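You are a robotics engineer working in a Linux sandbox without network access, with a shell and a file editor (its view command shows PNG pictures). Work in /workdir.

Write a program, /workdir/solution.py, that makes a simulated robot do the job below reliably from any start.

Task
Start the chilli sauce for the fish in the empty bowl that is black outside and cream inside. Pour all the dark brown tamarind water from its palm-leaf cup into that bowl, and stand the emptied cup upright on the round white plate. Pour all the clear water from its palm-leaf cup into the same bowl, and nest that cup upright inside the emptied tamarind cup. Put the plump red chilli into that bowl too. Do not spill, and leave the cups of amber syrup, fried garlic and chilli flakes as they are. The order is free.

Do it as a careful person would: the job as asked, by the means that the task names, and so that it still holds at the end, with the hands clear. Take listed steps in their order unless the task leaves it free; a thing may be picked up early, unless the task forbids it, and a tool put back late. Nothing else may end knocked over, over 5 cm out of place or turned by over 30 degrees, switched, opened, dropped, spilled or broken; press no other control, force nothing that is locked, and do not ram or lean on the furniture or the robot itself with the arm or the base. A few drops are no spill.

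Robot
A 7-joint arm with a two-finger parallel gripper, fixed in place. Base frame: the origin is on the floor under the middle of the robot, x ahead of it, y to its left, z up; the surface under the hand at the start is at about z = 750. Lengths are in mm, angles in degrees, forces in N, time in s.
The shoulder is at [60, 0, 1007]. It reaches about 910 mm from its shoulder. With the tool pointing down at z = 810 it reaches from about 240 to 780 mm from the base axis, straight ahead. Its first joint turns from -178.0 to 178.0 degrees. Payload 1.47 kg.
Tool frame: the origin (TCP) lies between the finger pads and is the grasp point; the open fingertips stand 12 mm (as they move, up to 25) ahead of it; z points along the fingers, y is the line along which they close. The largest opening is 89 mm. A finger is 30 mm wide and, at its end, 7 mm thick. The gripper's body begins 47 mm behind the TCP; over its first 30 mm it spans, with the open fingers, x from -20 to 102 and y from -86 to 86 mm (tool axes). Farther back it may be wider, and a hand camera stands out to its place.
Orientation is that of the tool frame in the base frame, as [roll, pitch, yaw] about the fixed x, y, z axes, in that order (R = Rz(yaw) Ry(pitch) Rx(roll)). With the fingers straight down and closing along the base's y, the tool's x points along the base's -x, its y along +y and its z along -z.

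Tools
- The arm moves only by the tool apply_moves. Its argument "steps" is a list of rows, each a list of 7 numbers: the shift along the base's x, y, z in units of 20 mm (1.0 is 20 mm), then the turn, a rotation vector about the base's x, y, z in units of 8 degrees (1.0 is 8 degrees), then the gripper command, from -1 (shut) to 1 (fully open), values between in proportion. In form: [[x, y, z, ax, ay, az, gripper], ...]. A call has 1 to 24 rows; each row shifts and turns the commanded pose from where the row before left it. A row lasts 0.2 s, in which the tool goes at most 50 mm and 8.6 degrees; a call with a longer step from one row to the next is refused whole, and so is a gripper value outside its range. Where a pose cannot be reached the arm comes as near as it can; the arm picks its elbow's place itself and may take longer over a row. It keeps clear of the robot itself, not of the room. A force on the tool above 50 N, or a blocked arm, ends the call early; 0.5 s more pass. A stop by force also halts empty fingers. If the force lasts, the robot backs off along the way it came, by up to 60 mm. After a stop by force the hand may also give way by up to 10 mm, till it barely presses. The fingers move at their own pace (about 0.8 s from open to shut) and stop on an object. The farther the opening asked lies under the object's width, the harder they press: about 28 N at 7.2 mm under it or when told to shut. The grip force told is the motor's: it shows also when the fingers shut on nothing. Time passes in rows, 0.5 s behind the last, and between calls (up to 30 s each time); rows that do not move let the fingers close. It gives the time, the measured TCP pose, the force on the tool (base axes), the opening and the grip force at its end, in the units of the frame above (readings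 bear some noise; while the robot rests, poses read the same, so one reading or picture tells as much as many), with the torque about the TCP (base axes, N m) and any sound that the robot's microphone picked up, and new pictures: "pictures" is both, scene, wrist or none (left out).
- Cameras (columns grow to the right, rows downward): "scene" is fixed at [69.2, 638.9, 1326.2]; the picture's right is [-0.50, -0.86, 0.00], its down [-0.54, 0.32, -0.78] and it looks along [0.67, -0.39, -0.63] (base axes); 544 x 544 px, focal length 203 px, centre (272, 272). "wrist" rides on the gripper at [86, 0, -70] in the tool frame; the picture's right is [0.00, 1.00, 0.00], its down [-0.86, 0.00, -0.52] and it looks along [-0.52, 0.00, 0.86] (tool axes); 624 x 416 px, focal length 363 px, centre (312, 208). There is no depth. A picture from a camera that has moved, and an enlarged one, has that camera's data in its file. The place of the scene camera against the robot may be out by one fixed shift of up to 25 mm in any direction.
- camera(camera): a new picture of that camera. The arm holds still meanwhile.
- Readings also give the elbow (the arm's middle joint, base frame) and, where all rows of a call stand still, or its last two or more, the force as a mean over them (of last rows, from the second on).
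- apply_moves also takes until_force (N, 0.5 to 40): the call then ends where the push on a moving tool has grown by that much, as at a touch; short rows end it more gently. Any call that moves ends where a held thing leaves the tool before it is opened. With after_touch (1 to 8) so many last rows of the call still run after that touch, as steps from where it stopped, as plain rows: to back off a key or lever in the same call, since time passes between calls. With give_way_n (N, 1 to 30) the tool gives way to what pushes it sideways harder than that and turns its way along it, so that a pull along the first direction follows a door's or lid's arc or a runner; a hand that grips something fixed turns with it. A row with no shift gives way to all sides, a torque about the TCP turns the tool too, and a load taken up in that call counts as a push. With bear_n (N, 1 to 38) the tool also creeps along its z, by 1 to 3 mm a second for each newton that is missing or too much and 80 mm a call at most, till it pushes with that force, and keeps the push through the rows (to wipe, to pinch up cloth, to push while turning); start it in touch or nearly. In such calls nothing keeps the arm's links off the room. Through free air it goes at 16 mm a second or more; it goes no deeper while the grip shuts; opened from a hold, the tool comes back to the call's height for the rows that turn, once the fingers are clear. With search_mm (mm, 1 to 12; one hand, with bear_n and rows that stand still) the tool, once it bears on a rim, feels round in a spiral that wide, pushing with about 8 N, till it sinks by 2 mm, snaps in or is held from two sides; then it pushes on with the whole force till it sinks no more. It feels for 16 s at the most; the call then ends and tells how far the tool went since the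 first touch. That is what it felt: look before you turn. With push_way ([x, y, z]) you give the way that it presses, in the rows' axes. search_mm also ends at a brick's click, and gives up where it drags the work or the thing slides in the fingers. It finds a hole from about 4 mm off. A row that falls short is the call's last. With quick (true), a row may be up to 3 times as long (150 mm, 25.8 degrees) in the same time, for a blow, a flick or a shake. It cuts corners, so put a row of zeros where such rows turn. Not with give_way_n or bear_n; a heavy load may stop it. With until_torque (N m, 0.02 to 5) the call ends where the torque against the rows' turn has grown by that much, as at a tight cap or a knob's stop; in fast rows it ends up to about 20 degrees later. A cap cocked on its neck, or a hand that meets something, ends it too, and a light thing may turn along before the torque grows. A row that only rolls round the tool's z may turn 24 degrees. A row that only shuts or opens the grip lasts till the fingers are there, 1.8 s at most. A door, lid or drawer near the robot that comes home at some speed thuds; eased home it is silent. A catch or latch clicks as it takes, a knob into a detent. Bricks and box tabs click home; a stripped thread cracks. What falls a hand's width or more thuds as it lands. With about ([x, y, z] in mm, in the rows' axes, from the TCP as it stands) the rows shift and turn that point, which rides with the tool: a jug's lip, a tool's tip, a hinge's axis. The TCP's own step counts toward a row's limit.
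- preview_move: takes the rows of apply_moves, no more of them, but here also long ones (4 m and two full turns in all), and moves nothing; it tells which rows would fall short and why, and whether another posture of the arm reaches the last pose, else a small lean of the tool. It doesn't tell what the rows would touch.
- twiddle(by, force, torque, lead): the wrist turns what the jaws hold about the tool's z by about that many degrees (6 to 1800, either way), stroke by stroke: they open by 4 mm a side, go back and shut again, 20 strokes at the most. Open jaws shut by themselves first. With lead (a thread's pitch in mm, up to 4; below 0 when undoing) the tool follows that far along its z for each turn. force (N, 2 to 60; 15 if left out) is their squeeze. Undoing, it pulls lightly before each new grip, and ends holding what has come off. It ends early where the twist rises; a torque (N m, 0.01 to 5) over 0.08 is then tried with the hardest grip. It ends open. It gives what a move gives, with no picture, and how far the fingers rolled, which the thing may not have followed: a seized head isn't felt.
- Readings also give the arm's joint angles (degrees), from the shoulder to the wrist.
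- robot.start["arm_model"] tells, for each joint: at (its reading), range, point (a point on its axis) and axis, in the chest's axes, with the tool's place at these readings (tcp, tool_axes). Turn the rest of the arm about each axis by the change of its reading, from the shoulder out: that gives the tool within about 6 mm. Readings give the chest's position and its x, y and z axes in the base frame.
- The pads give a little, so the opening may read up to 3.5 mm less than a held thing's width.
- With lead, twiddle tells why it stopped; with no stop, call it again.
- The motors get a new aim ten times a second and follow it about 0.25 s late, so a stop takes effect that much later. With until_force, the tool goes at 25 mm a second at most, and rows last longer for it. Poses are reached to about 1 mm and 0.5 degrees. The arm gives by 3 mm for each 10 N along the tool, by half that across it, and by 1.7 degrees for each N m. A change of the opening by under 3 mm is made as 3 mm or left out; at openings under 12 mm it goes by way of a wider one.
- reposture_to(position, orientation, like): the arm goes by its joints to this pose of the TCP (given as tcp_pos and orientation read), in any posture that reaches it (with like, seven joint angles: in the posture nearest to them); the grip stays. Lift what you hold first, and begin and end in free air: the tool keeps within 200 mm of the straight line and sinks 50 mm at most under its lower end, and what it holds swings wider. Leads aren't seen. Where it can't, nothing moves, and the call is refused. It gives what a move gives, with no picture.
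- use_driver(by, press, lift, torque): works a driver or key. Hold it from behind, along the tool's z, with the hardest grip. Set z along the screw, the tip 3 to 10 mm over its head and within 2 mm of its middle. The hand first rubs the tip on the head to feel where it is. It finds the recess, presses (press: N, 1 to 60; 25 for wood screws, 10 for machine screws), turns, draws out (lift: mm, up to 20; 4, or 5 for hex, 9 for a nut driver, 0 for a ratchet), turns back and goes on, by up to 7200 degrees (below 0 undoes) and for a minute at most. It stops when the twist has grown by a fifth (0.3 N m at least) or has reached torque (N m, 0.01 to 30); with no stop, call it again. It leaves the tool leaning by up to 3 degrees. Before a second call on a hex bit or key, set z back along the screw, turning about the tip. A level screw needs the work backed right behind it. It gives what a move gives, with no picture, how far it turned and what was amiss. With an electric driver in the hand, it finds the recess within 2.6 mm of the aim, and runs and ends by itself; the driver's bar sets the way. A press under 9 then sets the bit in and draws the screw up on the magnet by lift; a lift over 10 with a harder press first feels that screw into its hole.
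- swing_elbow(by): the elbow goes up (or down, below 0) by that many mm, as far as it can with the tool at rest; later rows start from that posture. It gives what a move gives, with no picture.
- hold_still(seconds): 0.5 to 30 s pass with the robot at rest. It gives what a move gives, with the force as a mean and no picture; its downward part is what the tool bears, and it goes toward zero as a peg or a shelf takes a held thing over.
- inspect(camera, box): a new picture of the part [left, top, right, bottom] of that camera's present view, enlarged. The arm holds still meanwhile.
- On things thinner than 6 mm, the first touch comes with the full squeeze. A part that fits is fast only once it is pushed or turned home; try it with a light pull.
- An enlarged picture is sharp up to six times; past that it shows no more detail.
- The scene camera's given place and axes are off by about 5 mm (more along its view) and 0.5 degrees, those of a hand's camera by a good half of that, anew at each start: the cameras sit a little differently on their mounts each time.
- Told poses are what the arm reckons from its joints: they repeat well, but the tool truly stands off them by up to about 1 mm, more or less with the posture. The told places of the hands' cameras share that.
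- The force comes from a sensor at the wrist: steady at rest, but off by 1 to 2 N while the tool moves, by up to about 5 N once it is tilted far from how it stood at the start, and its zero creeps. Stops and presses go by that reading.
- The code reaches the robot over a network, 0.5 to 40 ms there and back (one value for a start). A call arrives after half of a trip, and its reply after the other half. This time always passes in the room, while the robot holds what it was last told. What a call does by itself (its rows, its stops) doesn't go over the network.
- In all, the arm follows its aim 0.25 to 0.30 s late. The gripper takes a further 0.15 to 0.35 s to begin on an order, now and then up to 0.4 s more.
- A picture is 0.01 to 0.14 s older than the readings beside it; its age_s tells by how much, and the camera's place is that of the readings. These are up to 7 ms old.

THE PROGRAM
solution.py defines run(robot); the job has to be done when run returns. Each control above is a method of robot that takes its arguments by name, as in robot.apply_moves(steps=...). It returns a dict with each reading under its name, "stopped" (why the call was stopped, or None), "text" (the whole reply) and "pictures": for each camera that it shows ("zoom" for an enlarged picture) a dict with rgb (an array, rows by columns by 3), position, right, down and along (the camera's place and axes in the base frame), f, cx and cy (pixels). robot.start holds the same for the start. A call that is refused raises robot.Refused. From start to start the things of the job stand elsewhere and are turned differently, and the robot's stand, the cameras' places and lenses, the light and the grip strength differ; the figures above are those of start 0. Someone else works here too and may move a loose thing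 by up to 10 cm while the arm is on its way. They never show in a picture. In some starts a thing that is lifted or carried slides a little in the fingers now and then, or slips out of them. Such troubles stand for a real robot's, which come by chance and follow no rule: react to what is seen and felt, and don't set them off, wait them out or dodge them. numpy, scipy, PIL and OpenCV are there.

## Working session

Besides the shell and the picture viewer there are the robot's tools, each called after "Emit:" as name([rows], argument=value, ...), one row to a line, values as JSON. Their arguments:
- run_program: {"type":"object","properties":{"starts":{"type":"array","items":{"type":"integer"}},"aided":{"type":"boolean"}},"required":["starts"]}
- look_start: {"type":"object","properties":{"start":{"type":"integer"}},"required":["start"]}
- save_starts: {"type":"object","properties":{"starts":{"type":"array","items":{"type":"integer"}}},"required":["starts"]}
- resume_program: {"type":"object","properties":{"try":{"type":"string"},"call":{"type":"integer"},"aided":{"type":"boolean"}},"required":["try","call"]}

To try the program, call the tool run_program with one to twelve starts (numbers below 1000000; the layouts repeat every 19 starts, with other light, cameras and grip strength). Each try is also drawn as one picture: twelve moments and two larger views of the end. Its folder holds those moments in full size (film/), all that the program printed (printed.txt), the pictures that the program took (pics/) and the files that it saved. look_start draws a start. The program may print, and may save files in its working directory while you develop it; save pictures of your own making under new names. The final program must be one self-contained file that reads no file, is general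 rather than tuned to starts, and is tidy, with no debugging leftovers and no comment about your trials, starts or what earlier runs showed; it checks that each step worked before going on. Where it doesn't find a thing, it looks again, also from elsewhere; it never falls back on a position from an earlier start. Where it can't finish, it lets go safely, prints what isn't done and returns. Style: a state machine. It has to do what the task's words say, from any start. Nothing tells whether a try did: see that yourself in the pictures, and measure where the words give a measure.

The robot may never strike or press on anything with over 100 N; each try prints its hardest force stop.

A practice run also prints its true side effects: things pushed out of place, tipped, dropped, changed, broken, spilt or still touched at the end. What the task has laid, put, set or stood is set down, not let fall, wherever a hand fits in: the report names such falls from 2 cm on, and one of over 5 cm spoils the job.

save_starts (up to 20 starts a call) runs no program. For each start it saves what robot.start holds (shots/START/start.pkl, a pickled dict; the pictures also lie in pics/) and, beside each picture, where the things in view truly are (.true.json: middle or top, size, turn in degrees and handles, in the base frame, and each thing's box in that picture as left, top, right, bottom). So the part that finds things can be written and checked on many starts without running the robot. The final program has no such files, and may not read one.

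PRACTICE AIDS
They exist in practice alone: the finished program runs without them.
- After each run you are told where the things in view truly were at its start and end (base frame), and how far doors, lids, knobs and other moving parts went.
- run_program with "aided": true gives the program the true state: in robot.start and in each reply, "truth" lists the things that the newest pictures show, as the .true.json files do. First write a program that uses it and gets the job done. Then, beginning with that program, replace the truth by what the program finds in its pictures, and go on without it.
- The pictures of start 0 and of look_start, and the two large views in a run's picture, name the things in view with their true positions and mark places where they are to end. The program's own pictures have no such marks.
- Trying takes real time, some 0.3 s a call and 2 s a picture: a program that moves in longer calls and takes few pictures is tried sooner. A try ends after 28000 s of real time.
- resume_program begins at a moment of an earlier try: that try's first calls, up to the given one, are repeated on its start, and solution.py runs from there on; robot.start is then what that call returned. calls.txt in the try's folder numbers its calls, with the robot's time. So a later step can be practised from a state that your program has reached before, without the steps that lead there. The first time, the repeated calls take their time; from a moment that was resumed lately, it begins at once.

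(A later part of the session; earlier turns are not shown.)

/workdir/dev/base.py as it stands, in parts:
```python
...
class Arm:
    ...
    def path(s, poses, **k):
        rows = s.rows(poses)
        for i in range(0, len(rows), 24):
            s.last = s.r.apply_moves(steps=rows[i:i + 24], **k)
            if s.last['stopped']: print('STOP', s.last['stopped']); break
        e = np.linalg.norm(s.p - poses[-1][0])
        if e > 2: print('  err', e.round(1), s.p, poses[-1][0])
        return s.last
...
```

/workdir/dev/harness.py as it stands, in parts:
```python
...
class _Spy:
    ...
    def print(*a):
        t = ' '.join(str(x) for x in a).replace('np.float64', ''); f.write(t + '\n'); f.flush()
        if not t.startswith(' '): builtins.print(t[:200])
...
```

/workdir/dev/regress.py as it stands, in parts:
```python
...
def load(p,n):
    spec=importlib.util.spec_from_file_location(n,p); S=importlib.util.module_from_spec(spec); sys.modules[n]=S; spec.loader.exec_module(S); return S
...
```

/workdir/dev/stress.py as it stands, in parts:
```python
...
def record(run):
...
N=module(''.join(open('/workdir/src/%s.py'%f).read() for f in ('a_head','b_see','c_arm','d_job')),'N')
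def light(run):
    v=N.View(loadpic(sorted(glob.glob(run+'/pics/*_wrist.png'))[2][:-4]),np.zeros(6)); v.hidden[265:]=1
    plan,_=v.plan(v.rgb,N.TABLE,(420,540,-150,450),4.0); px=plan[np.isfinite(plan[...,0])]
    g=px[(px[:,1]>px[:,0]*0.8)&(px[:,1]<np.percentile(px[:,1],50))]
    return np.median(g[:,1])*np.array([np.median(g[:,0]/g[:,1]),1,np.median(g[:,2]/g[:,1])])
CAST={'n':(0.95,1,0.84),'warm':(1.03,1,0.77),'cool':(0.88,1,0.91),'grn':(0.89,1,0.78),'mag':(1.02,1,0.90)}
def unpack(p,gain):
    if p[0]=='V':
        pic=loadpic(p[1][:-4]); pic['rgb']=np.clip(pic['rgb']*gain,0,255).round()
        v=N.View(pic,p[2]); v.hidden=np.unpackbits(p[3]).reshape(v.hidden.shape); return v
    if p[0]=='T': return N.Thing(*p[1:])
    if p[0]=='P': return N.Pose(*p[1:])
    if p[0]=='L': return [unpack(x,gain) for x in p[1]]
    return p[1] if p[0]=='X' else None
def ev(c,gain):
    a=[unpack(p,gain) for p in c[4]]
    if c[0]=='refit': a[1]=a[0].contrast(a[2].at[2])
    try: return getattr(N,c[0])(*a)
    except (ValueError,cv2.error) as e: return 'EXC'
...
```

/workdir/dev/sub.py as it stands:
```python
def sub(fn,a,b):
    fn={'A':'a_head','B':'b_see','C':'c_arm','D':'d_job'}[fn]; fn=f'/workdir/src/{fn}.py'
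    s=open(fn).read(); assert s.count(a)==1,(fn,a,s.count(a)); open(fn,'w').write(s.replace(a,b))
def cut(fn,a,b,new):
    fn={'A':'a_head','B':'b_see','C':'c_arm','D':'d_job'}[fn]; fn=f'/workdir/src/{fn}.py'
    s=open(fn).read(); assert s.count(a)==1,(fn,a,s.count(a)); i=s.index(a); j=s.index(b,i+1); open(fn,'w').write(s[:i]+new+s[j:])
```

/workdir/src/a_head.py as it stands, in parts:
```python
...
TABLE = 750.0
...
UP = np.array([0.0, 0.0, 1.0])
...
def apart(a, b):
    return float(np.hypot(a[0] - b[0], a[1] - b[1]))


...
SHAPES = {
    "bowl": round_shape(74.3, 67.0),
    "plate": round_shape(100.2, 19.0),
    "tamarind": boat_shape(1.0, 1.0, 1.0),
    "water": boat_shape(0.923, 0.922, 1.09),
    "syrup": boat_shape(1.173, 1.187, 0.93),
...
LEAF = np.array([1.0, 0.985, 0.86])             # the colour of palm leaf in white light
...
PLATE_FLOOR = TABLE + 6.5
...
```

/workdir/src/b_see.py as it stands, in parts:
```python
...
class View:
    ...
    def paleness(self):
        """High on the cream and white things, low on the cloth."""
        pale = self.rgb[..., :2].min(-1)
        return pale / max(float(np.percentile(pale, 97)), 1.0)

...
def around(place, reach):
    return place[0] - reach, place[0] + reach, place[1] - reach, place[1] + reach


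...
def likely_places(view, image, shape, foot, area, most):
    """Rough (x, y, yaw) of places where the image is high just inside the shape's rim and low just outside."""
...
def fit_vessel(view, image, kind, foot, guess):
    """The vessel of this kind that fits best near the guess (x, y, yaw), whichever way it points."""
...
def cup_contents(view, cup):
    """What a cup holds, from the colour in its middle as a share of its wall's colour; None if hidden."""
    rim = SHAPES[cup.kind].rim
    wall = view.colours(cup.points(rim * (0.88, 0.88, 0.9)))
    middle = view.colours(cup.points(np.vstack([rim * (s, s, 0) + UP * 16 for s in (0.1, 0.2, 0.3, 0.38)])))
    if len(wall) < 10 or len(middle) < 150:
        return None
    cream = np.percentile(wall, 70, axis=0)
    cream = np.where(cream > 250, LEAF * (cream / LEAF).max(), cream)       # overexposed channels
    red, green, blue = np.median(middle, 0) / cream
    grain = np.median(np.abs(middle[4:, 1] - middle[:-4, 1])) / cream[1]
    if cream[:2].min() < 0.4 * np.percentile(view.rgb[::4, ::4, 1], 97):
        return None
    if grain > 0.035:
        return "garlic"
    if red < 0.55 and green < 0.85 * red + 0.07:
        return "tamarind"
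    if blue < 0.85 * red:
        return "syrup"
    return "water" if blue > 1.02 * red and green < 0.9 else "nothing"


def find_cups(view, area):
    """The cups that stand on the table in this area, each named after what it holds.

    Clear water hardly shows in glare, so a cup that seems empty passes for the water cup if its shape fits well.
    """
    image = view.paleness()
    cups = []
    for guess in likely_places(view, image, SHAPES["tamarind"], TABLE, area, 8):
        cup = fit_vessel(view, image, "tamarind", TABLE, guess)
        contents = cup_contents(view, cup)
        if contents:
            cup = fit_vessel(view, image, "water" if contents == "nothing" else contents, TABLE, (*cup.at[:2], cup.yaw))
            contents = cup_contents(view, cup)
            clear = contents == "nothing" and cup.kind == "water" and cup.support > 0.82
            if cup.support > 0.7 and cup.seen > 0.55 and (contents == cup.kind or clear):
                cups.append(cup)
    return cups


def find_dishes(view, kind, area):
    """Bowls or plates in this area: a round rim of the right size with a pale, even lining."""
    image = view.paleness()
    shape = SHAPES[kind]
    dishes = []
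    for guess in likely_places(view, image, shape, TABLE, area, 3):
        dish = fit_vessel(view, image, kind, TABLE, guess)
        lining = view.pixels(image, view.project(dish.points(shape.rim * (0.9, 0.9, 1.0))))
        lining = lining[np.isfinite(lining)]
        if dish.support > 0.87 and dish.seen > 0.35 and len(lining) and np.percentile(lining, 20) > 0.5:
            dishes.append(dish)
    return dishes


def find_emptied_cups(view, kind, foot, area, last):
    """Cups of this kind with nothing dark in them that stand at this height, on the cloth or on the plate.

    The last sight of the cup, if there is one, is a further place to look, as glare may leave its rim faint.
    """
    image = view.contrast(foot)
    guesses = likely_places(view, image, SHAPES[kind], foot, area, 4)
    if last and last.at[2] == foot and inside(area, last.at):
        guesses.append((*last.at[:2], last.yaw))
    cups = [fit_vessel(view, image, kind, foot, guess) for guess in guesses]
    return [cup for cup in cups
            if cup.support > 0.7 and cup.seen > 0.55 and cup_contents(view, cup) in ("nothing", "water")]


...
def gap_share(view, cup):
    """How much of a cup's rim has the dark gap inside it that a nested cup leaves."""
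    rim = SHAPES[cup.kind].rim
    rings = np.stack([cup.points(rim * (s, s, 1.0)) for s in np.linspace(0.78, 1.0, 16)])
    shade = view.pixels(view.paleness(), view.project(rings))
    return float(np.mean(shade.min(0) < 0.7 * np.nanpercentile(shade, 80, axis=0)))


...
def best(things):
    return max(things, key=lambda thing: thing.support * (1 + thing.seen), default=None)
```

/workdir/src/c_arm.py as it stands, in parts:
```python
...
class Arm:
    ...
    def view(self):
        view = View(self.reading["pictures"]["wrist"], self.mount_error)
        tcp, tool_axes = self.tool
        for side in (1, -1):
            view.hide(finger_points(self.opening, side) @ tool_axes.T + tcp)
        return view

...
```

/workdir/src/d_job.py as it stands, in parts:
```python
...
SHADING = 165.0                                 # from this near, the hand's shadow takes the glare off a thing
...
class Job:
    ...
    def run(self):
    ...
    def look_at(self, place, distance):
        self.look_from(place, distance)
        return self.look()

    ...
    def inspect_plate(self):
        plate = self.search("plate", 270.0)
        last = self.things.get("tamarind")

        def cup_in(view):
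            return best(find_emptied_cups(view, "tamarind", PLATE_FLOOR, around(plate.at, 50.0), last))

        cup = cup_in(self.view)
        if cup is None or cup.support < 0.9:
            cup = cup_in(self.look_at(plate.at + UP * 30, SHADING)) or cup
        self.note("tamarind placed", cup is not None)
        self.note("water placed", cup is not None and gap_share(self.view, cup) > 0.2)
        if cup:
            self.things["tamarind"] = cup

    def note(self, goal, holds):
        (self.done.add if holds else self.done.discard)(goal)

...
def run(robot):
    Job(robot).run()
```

```bash
cd /workdir && cat > dev/feat2.py <<'E'
import pickle,numpy as np
np.set_printoptions(suppress=True,precision=2,linewidth=170)
R=pickle.load(open('/tmp/feat.pkl','rb')); LEAF=np.array([1.0,0.985,0.86])
def F(r,mode):
    wall,middle,p97=r[6:9]; cream=np.percentile(wall,70,axis=0)
    leaf=LEAF if mode==0 else LEAF*r[5]/np.array([0.95,1,0.84])
    cream=np.where(cream>250,leaf*(cream/leaf).max(),cream)
    red,green,blue=np.median(middle,0)/cream
    return red,green,blue/red,np.median(np.abs(middle[4:,1]-middle[:-4,1]))/cream[1],green-0.85*red,cream[:2].min()/p97
for mode in (0,1):
  print('MODE',mode)
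  for kind in ('tamarind','water','empty','syrup','garlic'):
    for name,sel in (('real',lambda r:r[3]==0),('55-85',lambda r:r[3] in(55,85)),('110',lambda r:r[3]==110),('135',lambda r:r[3]==135)):
        A=np.array([F(r,mode) for r in R if r[2]==kind and sel(r)])
        P=np.percentile(A,[0,2,50,98,100],axis=0)
        print('%-8s %-5s %4d'%(kind,name,len(A)),'red',P[:,0],'b/r',P[:,2],'grain',(P[:,3]*100).round(1),'g-r',P[[0,2,4],4])
E
python3 dev/feat2.py
```

```text
MODE 0
tamarind real    67 red [0.29 0.29 0.36 0.39 0.39] b/r [0.5  0.52 0.83 0.94 0.95] grain [0.2 0.2 0.5 1.8 2.6] g-r [-0.07 -0.02  0.01]
tamarind 55-85  670 red [0.29 0.29 0.36 0.39 0.43] b/r [0.49 0.52 0.82 0.95 1.02] grain [0.2 0.2 0.5 2.1 2.6] g-r [-0.07 -0.02  0.01]
tamarind 110    335 red [0.27 0.29 0.38 0.46 0.5 ] b/r [0.44 0.49 0.81 1.02 1.13] grain [0.2 0.2 0.6 2.1 2.9] g-r [-0.1  -0.03  0.04]
tamarind 135    335 red [0.29 0.32 0.44 0.55 0.62] b/r [0.43 0.47 0.81 1.05 1.13] grain [0.2 0.2 0.6 2.5 3.2] g-r [-0.11 -0.03  0.04]
water    real    74 red [0.63 0.63 0.68 0.73 0.74] b/r [1.06 1.06 1.11 1.15 1.17] grain [0.5 0.5 0.9 1.6 1.6] g-r [0.12 0.13 0.14]
water    55-85  740 red [0.61 0.63 0.69 0.77 0.84] b/r [0.9  1.02 1.11 1.15 1.3 ] grain [0.5 0.5 0.9 1.6 1.6] g-r [0.03 0.13 0.2 ]
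water    110    370 red [0.56 0.6  0.71 0.86 0.87] b/r [0.89 0.91 1.1  1.3  1.32] grain [0.  0.  0.9 1.6 1.7] g-r [0.08 0.14 0.21]
water    135    370 red [0.61 0.66 0.83 0.86 0.88] b/r [0.89 0.91 1.11 1.29 1.32] grain [0.  0.  0.5 1.7 1.8] g-r [0.09 0.14 0.22]
empty    real   227 red [0.66 0.67 0.73 0.81 0.83] b/r [0.94 0.95 0.98 1.02 1.02] grain [0.6 0.8 1.2 2.2 2.3] g-r [0.08 0.11 0.12]
empty    55-85 2270 red [0.58 0.67 0.73 0.82 0.93] b/r [0.82 0.9  0.98 1.02 1.16] grain [0.6 0.8 1.2 2.2 2.3] g-r [0.01 0.11 0.17]
empty    110   1135 red [0.58 0.63 0.78 0.9  0.95] b/r [0.8  0.82 0.98 1.17 1.18] grain [0.  0.  1.2 2.3 2.5] g-r [0.04 0.12 0.19]
empty    135   1135 red [0.66 0.71 0.86 0.86 0.98] b/r [0.8  0.83 1.08 1.16 1.17] grain [0.  0.  0.  2.3 2.5] g-r [0.05 0.14 0.18]
syrup    real    31 red [0.58 0.58 0.62 0.65 0.67] b/r [0.29 0.31 0.33 0.54 0.56] grain [0.5 0.5 0.8 1.3 1.4] g-r [-0.11 -0.09 -0.05]
syrup    55-85  310 red [0.57 0.58 0.63 0.77 0.78] b/r [0.28 0.29 0.33 0.52 0.6 ] grain [0.5 0.5 0.8 1.4 1.4] g-r [-0.17 -0.09 -0.03]
syrup    110    155 red [0.55 0.57 0.68 0.86 0.86] b/r [0.24 0.27 0.33 0.57 0.61] grain [0.6 0.6 0.8 1.8 1.8] g-r [-0.17 -0.1  -0.03]
syrup    135    155 red [0.66 0.68 0.82 0.86 0.86] b/r [0.24 0.27 0.34 0.63 0.7 ] grain [0.7 0.7 1.  2.1 2.1] g-r [-0.18 -0.09  0.06]
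garlic   real    40 red [0.55 0.55 0.57 0.6  0.6 ] b/r [0.52 0.52 0.57 0.6  0.61] grain [ 3.9  3.9  5.9 14.4 14.8] g-r [-0.03 -0.02  0.  ]
garlic   55-85  400 red [0.54 0.55 0.57 0.61 0.65] b/r [0.49 0.52 0.56 0.6  0.61] grain [ 3.8  3.9  5.9 14.9 14.9] g-r [-0.07 -0.02  0.  ]
garlic   110    200 red [0.5  0.51 0.6  0.71 0.75] b/r [0.43 0.45 0.54 0.65 0.66] grain [ 3.8  3.8  6.1 15.6 16.2] g-r [-0.08 -0.02  0.02]
garlic   135    200 red [0.54 0.57 0.68 0.8  0.83] b/r [0.43 0.44 0.54 0.65 0.66] grain [ 4.   4.2  6.7 16.6 16.6] g-r [-0.08 -0.02  0.03]
MODE 1
tamarind real    67 red [0.29 0.29 0.36 0.39 0.39] b/r [0.5  0.52 0.82 0.94 0.96] grain [0.2 0.2 0.5 1.8 2.6] g-r [-0.07 -0.02  0.01]
tamarind 55-85  670 red [0.29 0.29 0.36 0.39 0.41] b/r [0.49 0.52 0.82 0.93 0.96] grain [0.2 0.2 0.5 2.1 2.6] g-r [-0.07 -0.02  0.01]
tamarind 110    335 red [0.3  0.3  0.37 0.45 0.5 ] b/r [0.51 0.52 0.83 0.94 0.96] grain [0.2 0.2 0.6 2.1 2.8] g-r [-0.07 -0.02  0.01]
tamarind 135    335 red [0.31 0.32 0.43 0.55 0.61] b/r [0.51 0.51 0.82 0.94 0.96] grain [0.2 0.2 0.6 2.5 3.4] g-r [-0.09 -0.03  0.01]
water    real    74 red [0.63 0.63 0.68 0.73 0.74] b/r [1.06 1.06 1.11 1.15 1.15] grain [0.5 0.5 0.9 1.6 1.6] g-r [0.12 0.13 0.15]
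water    55-85  740 red [0.63 0.63 0.69 0.75 0.78] b/r [0.98 1.04 1.11 1.15 1.15] grain [0.5 0.5 0.9 1.6 1.6] g-r [0.07 0.13 0.15]
water    110    370 red [0.63 0.64 0.71 0.86 0.97] b/r [1.03 1.06 1.1  1.16 1.24] grain [0.  0.  0.9 1.6 1.8] g-r [0.1  0.14 0.21]
water    135    370 red [0.65 0.67 0.81 1.   1.  ] b/r [0.99 0.99 1.1  1.33 1.38] grain [0.  0.  0.5 1.7 1.9] g-r [0.09 0.15 0.21]
empty    real   227 red [0.66 0.67 0.73 0.81 0.83] b/r [0.94 0.95 0.98 1.02 1.02] grain [0.6 0.8 1.2 2.2 2.3] g-r [0.09 0.11 0.13]
empty    55-85 2270 red [0.66 0.67 0.73 0.81 0.83] b/r [0.93 0.94 0.98 1.01 1.02] grain [0.6 0.8 1.2 2.2 2.3] g-r [0.06 0.11 0.13]
empty    110   1135 red [0.66 0.68 0.76 0.93 1.  ] b/r [0.94 0.95 0.98 1.11 1.18] grain [0.  0.  1.2 2.3 2.5] g-r [0.09 0.11 0.21]
empty    135   1135 red [0.69 0.71 0.86 1.   1.  ] b/r [0.95 0.95 1.03 1.32 1.38] grain [0.  0.  0.  2.3 2.7] g-r [0.09 0.13 0.21]
syrup    real    31 red [0.58 0.58 0.62 0.65 0.66] b/r [0.29 0.31 0.34 0.52 0.53] grain [0.5 0.5 0.8 1.3 1.4] g-r [-0.1  -0.09 -0.07]
syrup    55-85  310 red [0.58 0.58 0.62 0.77 0.78] b/r [0.29 0.29 0.33 0.52 0.53] grain [0.5 0.5 0.8 1.4 1.4] g-r [-0.17 -0.09 -0.06]
syrup    110    155 red [0.6  0.61 0.67 0.86 0.92] b/r [0.29 0.29 0.33 0.53 0.57] grain [0.6 0.6 0.8 1.6 1.9] g-r [-0.12 -0.1  -0.03]
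syrup    135    155 red [0.65 0.68 0.8  1.   1.  ] b/r [0.29 0.29 0.33 0.63 0.7 ] grain [0.7 0.7 1.  2.  2.3] g-r [-0.15 -0.11  0.11]
garlic   real    40 red [0.55 0.55 0.57 0.6  0.6 ] b/r [0.52 0.52 0.57 0.6  0.61] grain [ 3.9  3.9  5.9 14.4 14.8] g-r [-0.02 -0.02  0.  ]
garlic   55-85  400 red [0.54 0.55 0.57 0.6  0.6 ] b/r [0.51 0.52 0.56 0.6  0.61] grain [ 3.8  3.9  5.9 14.9 14.9] g-r [-0.03 -0.02  0.  ]
garlic   110    200 red [0.56 0.57 0.6  0.68 0.72] b/r [0.5  0.51 0.55 0.59 0.6 ] grain [ 3.8  3.8  6.1 14.9 16.8] g-r [-0.04 -0.02  0.  ]
garlic   135    200 red [0.58 0.59 0.67 0.82 0.87] b/r [0.5  0.51 0.54 0.59 0.6 ] grain [ 4.1  4.1  6.6 16.6 17.9] g-r [-0.04 -0.02  0.01]
```

```bash
cd /workdir && python3 - <<'E'
import sys; sys.path.insert(0,'dev')
from sub import *
cut('B','def find_cups(view, area):','def find_dishes','''def find_cups(view, area):
    """The cups that stand on the table in this area, each named after what it holds."""
    image = view.paleness()
    cups = []
    for guess in likely_places(view, image, SHAPES["tamarind"], TABLE, area, 8):
        cup = fit_vessel(view, image, "tamarind", TABLE, guess)
        contents = cup_contents(view, cup)
        if contents:
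            cup = fit_vessel(view, image, contents, TABLE, (*cup.at[:2], cup.yaw))
            if cup.support > 0.7 and cup.seen > 0.55 and cup_contents(view, cup) == contents:
                cups.append(cup)
    return cups


''')
sub('B','''    """What a cup holds, from the colour in its middle as a share of its wall's colour; None if hidden."""''',
'''    """What a cup holds, from the colour in its middle as a share of its wall's colour; None if hidden.

    Clear water hardly shows in glare, so an empty cup counts as holding water too.
    """''')
sub('B','''    if blue < 0.85 * red:
        return "syrup"
    return "water" if blue > 1.02 * red and green < 0.9 else "nothing"
''','''    return "syrup" if blue < 0.75 * red else "water"
''')
sub('B','''    return [cup for cup in cups
            if cup.support > 0.7 and cup.seen > 0.55 and cup_contents(view, cup) in ("nothing", "water")]
''','''    return [cup for cup in cups if cup.support > 0.7 and cup.seen > 0.55 and cup_contents(view, cup) == "water"]
''')
cut('D','''        last = self.things.get("tamarind")

        def cup_in''','''        if cup:
''','''        last, poured = self.things.get("tamarind"), "water poured" in self.done

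        def cup_in(view):
            return best(find_emptied_cups(view, "tamarind", PLATE_FLOOR, around(plate.at, 50.0), last))

        def nested(cup):
            return poured and cup is not None and gap_share(self.view, cup) > 0.2

        cup = cup_in(self.view)
        if cup is None or cup.support < 0.9 or (poured and not nested(cup)):
            cup = cup_in(self.look_at(plate.at + UP * 30, SHADING)) or cup
        self.note("tamarind placed", cup is not None)
        self.note("water placed", nested(cup))
''')
E
cat > dev/fp.py <<'E'
"""all cups found in all empty-handed pictures of tries, against where cups truly may be"""
import sys; runs=sys.argv[1:]; sys.argv=['x','1n','all']
exec(open('/workdir/dev/stress.py').read().split("if __name__")[0])
def one(run):
    out=[]; l0=light(run); calls=record(run)
    views=[c for c in calls if c[0] in('find_cups','find_dishes') and (c[2]!='survey' or c[0]=='find_cups') and c[1]<100]
    ref=[N.best([t for c in calls if c[0]=='find_cups' and c[2]=='survey' for t in ev(c,np.ones(3)) if t.kind==k]) for k in ('water','tamarind')]
    for c in views:
        for g,cast in [(0,'real'),(110,'warm'),(110,'cool'),(135,'n'),(55,'n')]:
            gain=np.ones(3) if not g else g*np.array(CAST[cast])/l0
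            for t in N.find_cups(unpack(c[4][0],gain),N.WORK_AREA):
                for r in ref:
                    if t.kind==r.kind: out.append((run[9:],c[1],c[2],c[3],g,cast,t.kind,N.apart(t.at,r.at)<12,t.at[:2].round(),round(t.support,2),round(t.seen,2)))
    return out
if __name__=='__main__':
    with Pool(2) as p: R=sum(p.map(one,runs,1),[])
    for k in ('water','tamarind'):
        for g in (0,55,110,135):
            s=[r[9] for r in R if r[6]==k and r[7] and r[4]==g]; print(k,g,len(s),np.percentile(s,[0,5,25,50]))
    for r in R:
        if not r[7]: print(*r)
E
export OMP_NUM_THREADS=1 OPENBLAS_NUM_THREADS=1; time python3 dev/fp.py runs/078_* runs/076_start200[012457] 2>&1 | cut -c1-200 | head -120
```

```text
Still running in the background as job /tmp/bash_jobs.1000/232a488400d8 (pid 14031).
```

```bash
cat /tmp/bash_jobs.1000/232a488400d8/stdout /tmp/bash_jobs.1000/232a488400d8/stderr | head -130
```

```text
water 0 74 [0.88 0.89 0.92 0.94]
water 55 74 [0.89   0.8965 0.92   0.94  ]
water 110 157 [0.85 0.88 0.91 0.93]
water 135 77 [0.74 0.85 0.9  0.91]
tamarind 0 67 [0.92  0.94  0.955 0.96 ]
tamarind 55 67 [0.92 0.94 0.95 0.96]
tamarind 110 134 [0.88   0.9265 0.95   0.96  ]
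tamarind 135 65 [0.82  0.884 0.93  0.95 ]
start2009 8 survey None 110 cool tamarind False [662.  66.] 0.7 0.61
start65 39 pick tamarind 135 n water False [586. 275.] 0.88 1.0

real	11m32.102s
user	20m20.210s
sys	0m4.309s
```

```bash
cd /workdir && cat >> dev/feat2.py <<'E'
from collections import Counter
def old(red,green,br,grain,gr,_):
    if grain>0.035: return 'garlic'
    if red<0.55 and gr<0.07: return 'tamarind'
    return 'syrup' if br<0.75 else 'water'
def new(red,green,br,grain,gr,_):
    if grain>0.035: return 'garlic'
    if red>0.55 and br<0.75: return 'syrup'
    return 'tamarind' if red<0.65 and gr<0.07 else 'water'
for f in (old,new):
    print(f.__name__,Counter((r[2],r[3],f(*F(r,0))) for r in R if f(*F(r,0))!=r[2].replace('empty','water')))
E
python3 dev/feat2.py | tail -2; grep "spot" runs/075_start20/log.txt | tr '\n' ';'; grep -h "spot [0-9]* \(water\|tamarind\)" runs/07[4-8]*/log.txt | awk '{print $4}' | sort -n | head -20 | tr '\n' ' '
```

```text
old Counter({('tamarind', 135, 'water'): 6, ('tamarind', 135, 'syrup'): 2, ('syrup', 110, 'tamarind'): 1})
new Counter({('tamarind', 135, 'syrup'): 2, ('syrup', 110, 'tamarind'): 1})
  spot 11 chilli 1.00 0.89;  spot 14 NONE chilli;  spot 17 chilli 1.00 0.84;  spot 19 chilli 1.00 0.86;  spot 22 chilli 1.00 0.77;  spot 41 bowl 0.99 0.79;  spot 44 tamarind 0.95 1.00;  spot 47 tamarind 0.96 1.00;  spot 77 plate 0.98 1.00;  spot 82 water 0.92 1.00;  spot 85 water 0.88 1.00;  spot 115 water 0.93 1.00;  spot 117 water 0.85 1.00;  spot 142 plate 0.97 1.00;  spot 146 bowl 0.96 1.00;  spot 148 plate 0.97 1.00;0.85 0.85 0.88 0.88 0.88 0.88 0.89 0.89 0.89 0.89 0.89 0.89 0.89 0.89 0.89 0.90 0.90 0.90 0.90 0.90 
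```

```bash
cd /workdir && python3 - <<'E'
import sys; sys.path.insert(0,'dev')
from sub import *
sub('B','''    if red < 0.55 and green < 0.85 * red + 0.07:
        return "tamarind"
    return "syrup" if blue < 0.75 * red else "water"
''','''    if red > 0.55 and blue < 0.75 * red:
        return "syrup"
    return "tamarind" if red < 0.65 and green < 0.85 * red + 0.07 else "water"
''')
sub('B','''            if cup.support > 0.7 and cup.seen > 0.55 and cup_contents(view, cup) == contents:''','''            if cup.support > 0.75 and cup.seen > 0.55 and cup_contents(view, cup) == contents:''')
E
export OMP_NUM_THREADS=1 OPENBLAS_NUM_THREADS=1; python3 dev/w5001.py runs/079_start5001 607 150 | grep " water \[6" | cut -c1-70; time python3 dev/stress.py 110warm,110cool,110grn,110mag,55n,55cool,135n all runs/078_* runs/076_start200[012457] > /tmp/stress.txt 2>&1; grep -c . /tmp/stress.txt
```

```text
004_wrist.png water [607.43 152.24 750.  ] 0.96 1.00 water [253.15 241
007_wrist.png water [607.79 152.33 750.  ] 0.90 1.00 water [219.38 201
009_wrist.png water [606.67 148.2  750.  ] 0.94 1.00 water [254.35 254
089_wrist.png water [607.28 151.49 750.  ] 0.90 1.00 water [254.16 249
091_wrist.png water [606.63 151.44 750.  ] 0.91 1.00 water [254.29 253
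094_wrist.png water [606.3  151.58 750.  ] 0.95 1.00 water [254.45 253
096_wrist.png water [607.44 151.87 750.  ] 0.93 0.82 water [254.06 251
111_wrist.png water [607.45 152.12 750.  ] 0.94 0.79 water [254.36 254
Still running in the background as job /tmp/bash_jobs.1000/1a67a2a13d6f (pid 14248).
```

```bash
cd /workdir; grep -v "^done\|^$" /tmp/stress.txt | awk '{k=$3" "$6; if($3~/gap|like|holds|bare|shows|fits|measure/)k=$3; c[k" "$2]++} END{for(k in c)print k,c[k]}' | sort | awk '{k=$1" "(NF==4?$2:""); s[k]=s[k]" "$(NF-1)":"$NF} END{for(k in s)print k,s[k]}' | sort; grep -v "find_bottles\|^done\|find_chillies #8\|^$\|find_emptied_cups.*NEW" /tmp/stress.txt | cut -c1-150 | head -150
```

```text
find_bottles LOST  110cool:5 110grn:4 110mag:3 110warm:14 55cool:3 55n:1
find_bottles NEW  110cool:5 110grn:4 110mag:3 110warm:12 55cool:3 55n:1
find_chillies LOST  110cool:7 110grn:6 110mag:4 110warm:3 135n:18 55cool:10 55n:2
find_chillies NEW  110mag:1 110warm:1
find_cups LOST  135n:8
find_cups NEW  110cool:4 110grn:4 110mag:5 110warm:5 135n:4
find_dishes LOST  135n:4
find_dishes NEW  110cool:1 110grn:1 110mag:1 110warm:1 135n:1 55cool:1
find_emptied_cups LOST  110cool:31 110grn:67 110mag:118 110warm:95 135n:135 55cool:30 55n:4
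find_emptied_cups NEW  110cool:2 110warm:1 135n:2 55n:2
fits_better   110cool:2 110mag:3 135n:4 55cool:2
gap_share   110cool:4 110grn:4 110mag:4 110warm:4 135n:15
is_bare   110cool:15 110grn:15 110mag:15 110warm:15 135n:83
likeness   135n:12
refit GONE  110cool:4 110mag:8 110warm:4 135n:31
1074 110warm find_cups #8 survey/None NEW water[669. 182.] y-53 0.91/1.00
1074 110warm find_emptied_cups #106 pick/water LOST water[558. 375.] y39 0.88/1.00
1074 110warm find_emptied_cups #108 pick/water LOST water[559. 376.] y39 0.91/1.00
1074 110warm find_emptied_cups #140 pick/water LOST water[556. 375.] y37 0.85/1.00
1074 110warm find_emptied_cups #142 pick/water LOST water[557. 376.] y37 0.90/1.00
1074 110warm refit #151 nest/water GONE tamarind[380. 471.] y-33 0.97/0.50 -> tamarind[384. 473.] y-56 0.74/0.54
1074 110warm find_emptied_cups #171 pick/water LOST water[556. 376.] y36 0.84/1.00
1074 110warm find_emptied_cups #173 pick/water LOST water[557. 378.] y36 0.90/1.00
1074 110cool find_cups #8 survey/None NEW water[669. 182.] y-53 0.92/1.00
1074 110cool find_chillies #16 pick/chilli LOST chilli[395. -75.] y133 1.00/0.77
1074 110cool find_emptied_cups #173 pick/water LOST water[557. 378.] y36 0.90/1.00
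1074 110grn find_cups #8 survey/None NEW water[669. 182.] y-53 0.92/1.00
1074 110grn find_chillies #16 pick/chilli LOST chilli[395. -75.] y133 1.00/0.77
1074 110grn find_emptied_cups #106 pick/water LOST water[558. 375.] y39 0.88/1.00
1074 110grn find_emptied_cups #108 pick/water LOST water[559. 376.] y39 0.91/1.00
1074 110grn find_emptied_cups #140 pick/water LOST water[556. 375.] y37 0.85/1.00
1074 110grn find_emptied_cups #142 pick/water LOST water[557. 376.] y37 0.90/1.00
1074 110grn find_emptied_cups #171 pick/water LOST water[556. 376.] y36 0.84/1.00
1074 110grn find_emptied_cups #173 pick/water LOST water[557. 378.] y36 0.90/1.00
1074 110mag find_cups #8 survey/None NEW water[669. 182.] y-53 0.91/1.00
1074 110mag find_emptied_cups #69 stand/tamarind LOST tamarind[379. 469.] y-34 0.97/1.00
1074 110mag find_emptied_cups #69 stand/tamarind LOST tamarind[379. 469.] y-34 0.97/1.00
1074 110mag find_emptied_cups #106 pick/water LOST water[558. 375.] y39 0.88/1.00
1074 110mag find_emptied_cups #108 pick/water LOST water[559. 376.] y39 0.91/1.00
1074 110mag refit #117 nest/water GONE tamarind[379. 469.] y-35 0.97/0.51 -> tamarind[379. 469.] y-35 0.49/0.51
1074 110mag find_emptied_cups #140 pick/water LOST water[556. 375.] y37 0.85/1.00
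1074 110mag find_emptied_cups #142 pick/water LOST water[557. 376.] y37 0.90/1.00
1074 110mag find_emptied_cups #171 pick/water LOST water[556. 376.] y36 0.84/1.00
1074 110mag find_emptied_cups #173 pick/water LOST water[557. 378.] y36 0.90/1.00
1074 55n find_chillies #16 pick/chilli LOST chilli[395. -75.] y133 1.00/0.77
1074 55cool find_chillies #14 pick/chilli LOST chilli[393. -75.] y138 1.00/0.90
1074 55cool find_chillies #16 pick/chilli LOST chilli[395. -75.] y133 1.00/0.77
1074 55cool find_emptied_cups #108 pick/water LOST water[559. 376.] y39 0.91/1.00
1074 55cool find_emptied_cups #142 pick/water LOST water[557. 376.] y37 0.90/1.00
1074 55cool find_emptied_cups #173 pick/water LOST water[557. 378.] y36 0.90/1.00
1074 135n find_chillies #16 pick/chilli LOST chilli[395. -75.] y133 1.00/0.77
1074 135n find_emptied_cups #69 stand/tamarind LOST tamarind[379. 469.] y-34 0.97/1.00
1074 135n find_emptied_cups #69 stand/tamarind LOST tamarind[379. 469.] y-34 0.97/1.00
1074 135n find_emptied_cups #106 pick/water LOST water[558. 375.] y39 0.88/1.00
1074 135n find_emptied_cups #108 pick/water LOST water[559. 376.] y39 0.91/1.00
1074 135n refit #117 nest/water GONE tamarind[379. 469.] y-35 0.97/0.51 -> tamarind[379. 469.] y-34 0.00/0.50
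1074 135n find_emptied_cups #140 pick/water LOST water[556. 375.] y37 0.85/1.00
1074 135n find_emptied_cups #142 pick/water LOST water[557. 376.] y37 0.90/1.00
1074 135n refit #151 nest/water GONE tamarind[380. 471.] y-33 0.97/0.50 -> tamarind[379. 469.] y-34 0.00/0.50
1074 135n find_emptied_cups #171 pick/water LOST water[556. 376.] y36 0.84/1.00
1074 135n find_emptied_cups #173 pick/water LOST water[557. 378.] y36 0.90/1.00
1074 135n gap_share #198 nest/water 0.62 -> 0.07
1074 135n gap_share #202 check/None 0.61 -> 0.06
2006 110warm find_emptied_cups #108 pick/water LOST water[379. 374.] y-129 0.81/1.00
2006 110warm find_emptied_cups #110 pick/water LOST water[381. 377.] y52 0.93/1.00
2006 110warm find_emptied_cups #137 pick/water LOST water[380. 375.] y-131 0.85/1.00
2006 110warm find_emptied_cups #139 pick/water LOST water[382. 378.] y50 0.93/1.00
2006 110warm find_emptied_cups #166 pick/water LOST water[377. 375.] y-130 0.87/1.00
2006 110warm find_emptied_cups #168 pick/water LOST water[379. 378.] y50 0.91/1.00
2006 110warm find_emptied_cups #197 pick/water LOST water[380. 374.] y-131 0.85/1.00
2006 110warm find_emptied_cups #199 pick/water LOST water[382. 377.] y50 0.93/1.00
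2006 110cool find_emptied_cups #108 pick/water LOST water[379. 374.] y-129 0.81/1.00
2006 110grn find_emptied_cups #108 pick/water LOST water[379. 374.] y-129 0.81/1.00
2006 110grn find_emptied_cups #137 pick/water LOST water[380. 375.] y-131 0.85/1.00
2006 110grn find_emptied_cups #166 pick/water LOST water[377. 375.] y-130 0.87/1.00
2006 110grn find_emptied_cups #197 pick/water LOST water[380. 374.] y-131 0.85/1.00
2006 110mag find_emptied_cups #108 pick/water LOST water[379. 374.] y-129 0.81/1.00
2006 110mag find_emptied_cups #110 pick/water LOST water[381. 377.] y52 0.93/1.00
2006 110mag find_emptied_cups #137 pick/water LOST water[380. 375.] y-131 0.85/1.00
2006 110mag find_emptied_cups #139 pick/water LOST water[382. 378.] y50 0.93/1.00
2006 110mag find_emptied_cups #166 pick/water LOST water[377. 375.] y-130 0.87/1.00
2006 110mag find_emptied_cups #168 pick/water LOST water[379. 378.] y50 0.91/1.00
2006 110mag find_emptied_cups #197 pick/water LOST water[380. 374.] y-131 0.85/1.00
2006 110mag find_emptied_cups #199 pick/water LOST water[382. 377.] y50 0.93/1.00
2006 55n find_emptied_cups #137 pick/water LOST water[380. 375.] y-131 0.85/1.00
2006 55n find_emptied_cups #197 pick/water LOST water[380. 374.] y-131 0.85/1.00
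2006 55cool find_emptied_cups #108 pick/water LOST water[379. 374.] y-129 0.81/1.00
2006 55cool find_emptied_cups #137 pick/water LOST water[380. 375.] y-131 0.85/1.00
2006 55cool find_emptied_cups #197 pick/water LOST water[380. 374.] y-131 0.85/1.00
2006 135n find_emptied_cups #69 stand/tamarind LOST tamarind[473. 536.] y-40 0.98/1.00
2006 135n find_emptied_cups #69 stand/tamarind LOST tamarind[473. 536.] y-40 0.98/1.00
2006 135n find_emptied_cups #108 pick/water LOST water[379. 374.] y-129 0.81/1.00
2006 135n find_emptied_cups #110 pick/water LOST water[381. 377.] y52 0.93/1.00
2006 135n refit #119 nest/water GONE tamarind[473. 535.] y-40 0.97/0.53 -> tamarind[475. 537.] y-50 0.55/0.53
2006 135n find_emptied_cups #137 pick/water LOST water[380. 375.] y-131 0.85/1.00
2006 135n find_emptied_cups #139 pick/water LOST water[382. 378.] y50 0.93/1.00
2006 135n is_bare #154 park/water True -> False
2006 135n find_emptied_cups #166 pick/water LOST water[377. 375.] y-130 0.87/1.00
2006 135n find_emptied_cups #168 pick/water LOST water[379. 378.] y50 0.91/1.00
2006 135n find_emptied_cups #197 pick/water LOST water[380. 374.] y-131 0.85/1.00
2006 135n find_emptied_cups #199 pick/water LOST water[382. 377.] y50 0.93/1.00
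2006 135n gap_share #224 nest/water 0.43 -> 0.03
2006 135n find_dishes #226 check/None LOST bowl[344. 178.] y-0 0.98/1.00
2006 135n gap_share #228 check/None 0.42 -> 0.03
2008 110warm find_emptied_cups #105 pick/water LOST water[480. 400.] y-90 0.85/1.00
2008 110warm find_emptied_cups #139 pick/water LOST water[479. 400.] y-91 0.85/1.00
2008 110grn find_emptied_cups #105 pick/water LOST water[480. 400.] y-90 0.85/1.00
2008 110grn find_emptied_cups #139 pick/water LOST water[479. 400.] y-91 0.85/1.00
2008 110mag find_emptied_cups #68 stand/tamarind LOST tamarind[306. 333.] y-36 0.97/1.00
2008 110mag find_emptied_cups #68 stand/tamarind LOST tamarind[306. 333.] y-36 0.97/1.00
2008 110mag find_emptied_cups #105 pick/water LOST water[480. 400.] y-90 0.85/1.00
2008 110mag find_emptied_cups #139 pick/water LOST water[479. 400.] y-91 0.85/1.00
2008 55cool find_emptied_cups #105 pick/water LOST water[480. 400.] y-90 0.85/1.00
2008 55cool find_emptied_cups #139 pick/water LOST water[479. 400.] y-91 0.85/1.00
2008 135n find_cups #35 pick/tamarind LOST tamarind[512. 340.] y-90 0.92/1.00
2008 135n find_emptied_cups #68 stand/tamarind LOST tamarind[306. 333.] y-36 0.97/1.00
2008 135n find_emptied_cups #68 stand/tamarind LOST tamarind[306. 333.] y-36 0.97/1.00
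2008 135n find_emptied_cups #105 pick/water LOST water[480. 400.] y-90 0.85/1.00
2008 135n refit #116 nest/water GONE tamarind[306. 333.] y-37 0.95/0.57 -> tamarind[305. 333.] y-39 0.45/0.57
2008 135n find_emptied_cups #139 pick/water LOST water[479. 400.] y-91 0.85/1.00
2008 135n find_emptied_cups #139 pick/water LOST water[479. 400.] y-91 0.93/1.00
2008 135n find_emptied_cups #139 pick/water LOST water[479. 400.] y-91 0.93/1.00
2008 135n refit #150 nest/water GONE tamarind[307. 334.] y-36 0.96/0.56 -> tamarind[306. 334.] y-39 0.00/0.56
2008 135n find_emptied_cups #166 nest/water LOST tamarind[305. 333.] y-35 0.96/1.00
2008 135n find_emptied_cups #166 nest/water LOST tamarind[305. 333.] y-35 0.96/1.00
2008 135n find_emptied_cups #170 check/None LOST tamarind[304. 333.] y-35 0.97/1.00
2008 135n find_emptied_cups #170 check/None LOST tamarind[304. 333.] y-35 0.97/1.00
2009 110warm find_cups #8 survey/None NEW water[573. 227.] y-67 0.93/1.00
2009 110warm find_emptied_cups #107 pick/water LOST water[455. 276.] y-145 0.83/1.00
2009 110warm find_emptied_cups #109 pick/water LOST water[456. 276.] y-145 0.92/1.00
2009 110warm find_emptied_cups #141 pick/water LOST water[456. 277.] y-146 0.91/1.00
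2009 110warm find_emptied_cups #143 pick/water LOST water[457. 277.] y-145 0.93/1.00
2009 110warm refit #152 nest/water GONE tamarind[372. 447.] y-36 0.96/0.58 -> tamarind[380. 441.] y-33 0.84/0.51
2009 110warm gap_share #168 nest/water 0.61 -> 0.15
2009 110cool refit #152 nest/water GONE tamarind[372. 447.] y-36 0.96/0.58 -> tamarind[372. 447.] y-36 0.57/0.58
2009 110cool gap_share #168 nest/water 0.61 -> 0.17
2009 110grn find_emptied_cups #107 pick/water LOST water[455. 276.] y-145 0.83/1.00
2009 110grn find_emptied_cups #109 pick/water LOST water[456. 276.] y-145 0.92/1.00
2009 110grn find_emptied_cups #141 pick/water LOST water[456. 277.] y-146 0.91/1.00
2009 110grn gap_share #168 nest/water 0.61 -> 0.15
2009 110mag find_cups #8 survey/None NEW water[573. 227.] y-67 0.93/1.00
2009 110mag find_emptied_cups #70 stand/tamarind LOST tamarind[375. 446.] y-35 0.97/1.00
2009 110mag find_emptied_cups #70 stand/tamarind LOST tamarind[375. 446.] y-35 0.97/1.00
2009 110mag find_emptied_cups #107 pick/water LOST water[455. 276.] y-145 0.83/1.00
2009 110mag find_emptied_cups #109 pick/water LOST water[456. 276.] y-145 0.92/1.00
2009 110mag find_emptied_cups #141 pick/water LOST water[456. 277.] y-146 0.91/1.00
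2009 110mag find_emptied_cups #143 pick/water LOST water[457. 277.] y-145 0.93/1.00
2009 110mag refit #152 nest/water GONE tamarind[372. 447.] y-36 0.96/0.58 -> tamarind[384. 440.] y-34 0.71/0.51
2009 110mag gap_share #168 nest/water 0.61 -> 0.15
2009 55cool find_emptied_cups #107 pick/water LOST water[455. 276.] y-145 0.83/1.00
2009 135n find_cups #8 survey/None NEW water[573. 228.] y-67 0.90/1.00
2009 135n find_emptied_cups #70 stand/tamarind LOST tamarind[375. 446.] y-35 0.97/1.00
2009 135n find_emptied_cups #70 stand/tamarind LOST tamarind[375. 446.] y-35 0.97/1.00
2009 135n find_emptied_cups #107 pick/water LOST water[455. 276.] y-145 0.83/1.00
2009 135n find_emptied_cups #109 pick/water LOST water[456. 276.] y-145 0.92/1.00
2009 135n refit #118 nest/water GONE tamarind[375. 445.] y-36 0.96/0.56 -> tamarind[374. 446.] y-36 0.47/0.56
2009 135n find_emptied_cups #141 pick/water LOST water[456. 277.] y-146 0.91/1.00
2009 135n find_emptied_cups #143 pick/water LOST water[457. 277.] y-145 0.93/1.00
2009 135n refit #152 nest/water GONE tamarind[372. 447.] y-36 0.96/0.58 -> tamarind[375. 446.] y-35 0.00/0.56
2009 135n gap_share #168 nest/water 0.61 -> 0.00
2009 135n gap_share #172 check/None 0.53 -> 0.00
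2011 110warm find_emptied_cups #107 pick/water LOST water[529. 352.] y-143 0.86/1.00
2011 110warm find_emptied_cups #107 pick/water LOST water[529. 351.] y-144 0.93/1.00
2011 110warm find_emptied_cups #141 pick/water LOST water[529. 351.] y-144 0.87/1.00
2011 110warm find_emptied_cups #143 pick/water LOST water[531. 353.] y-144 0.91/1.00
```

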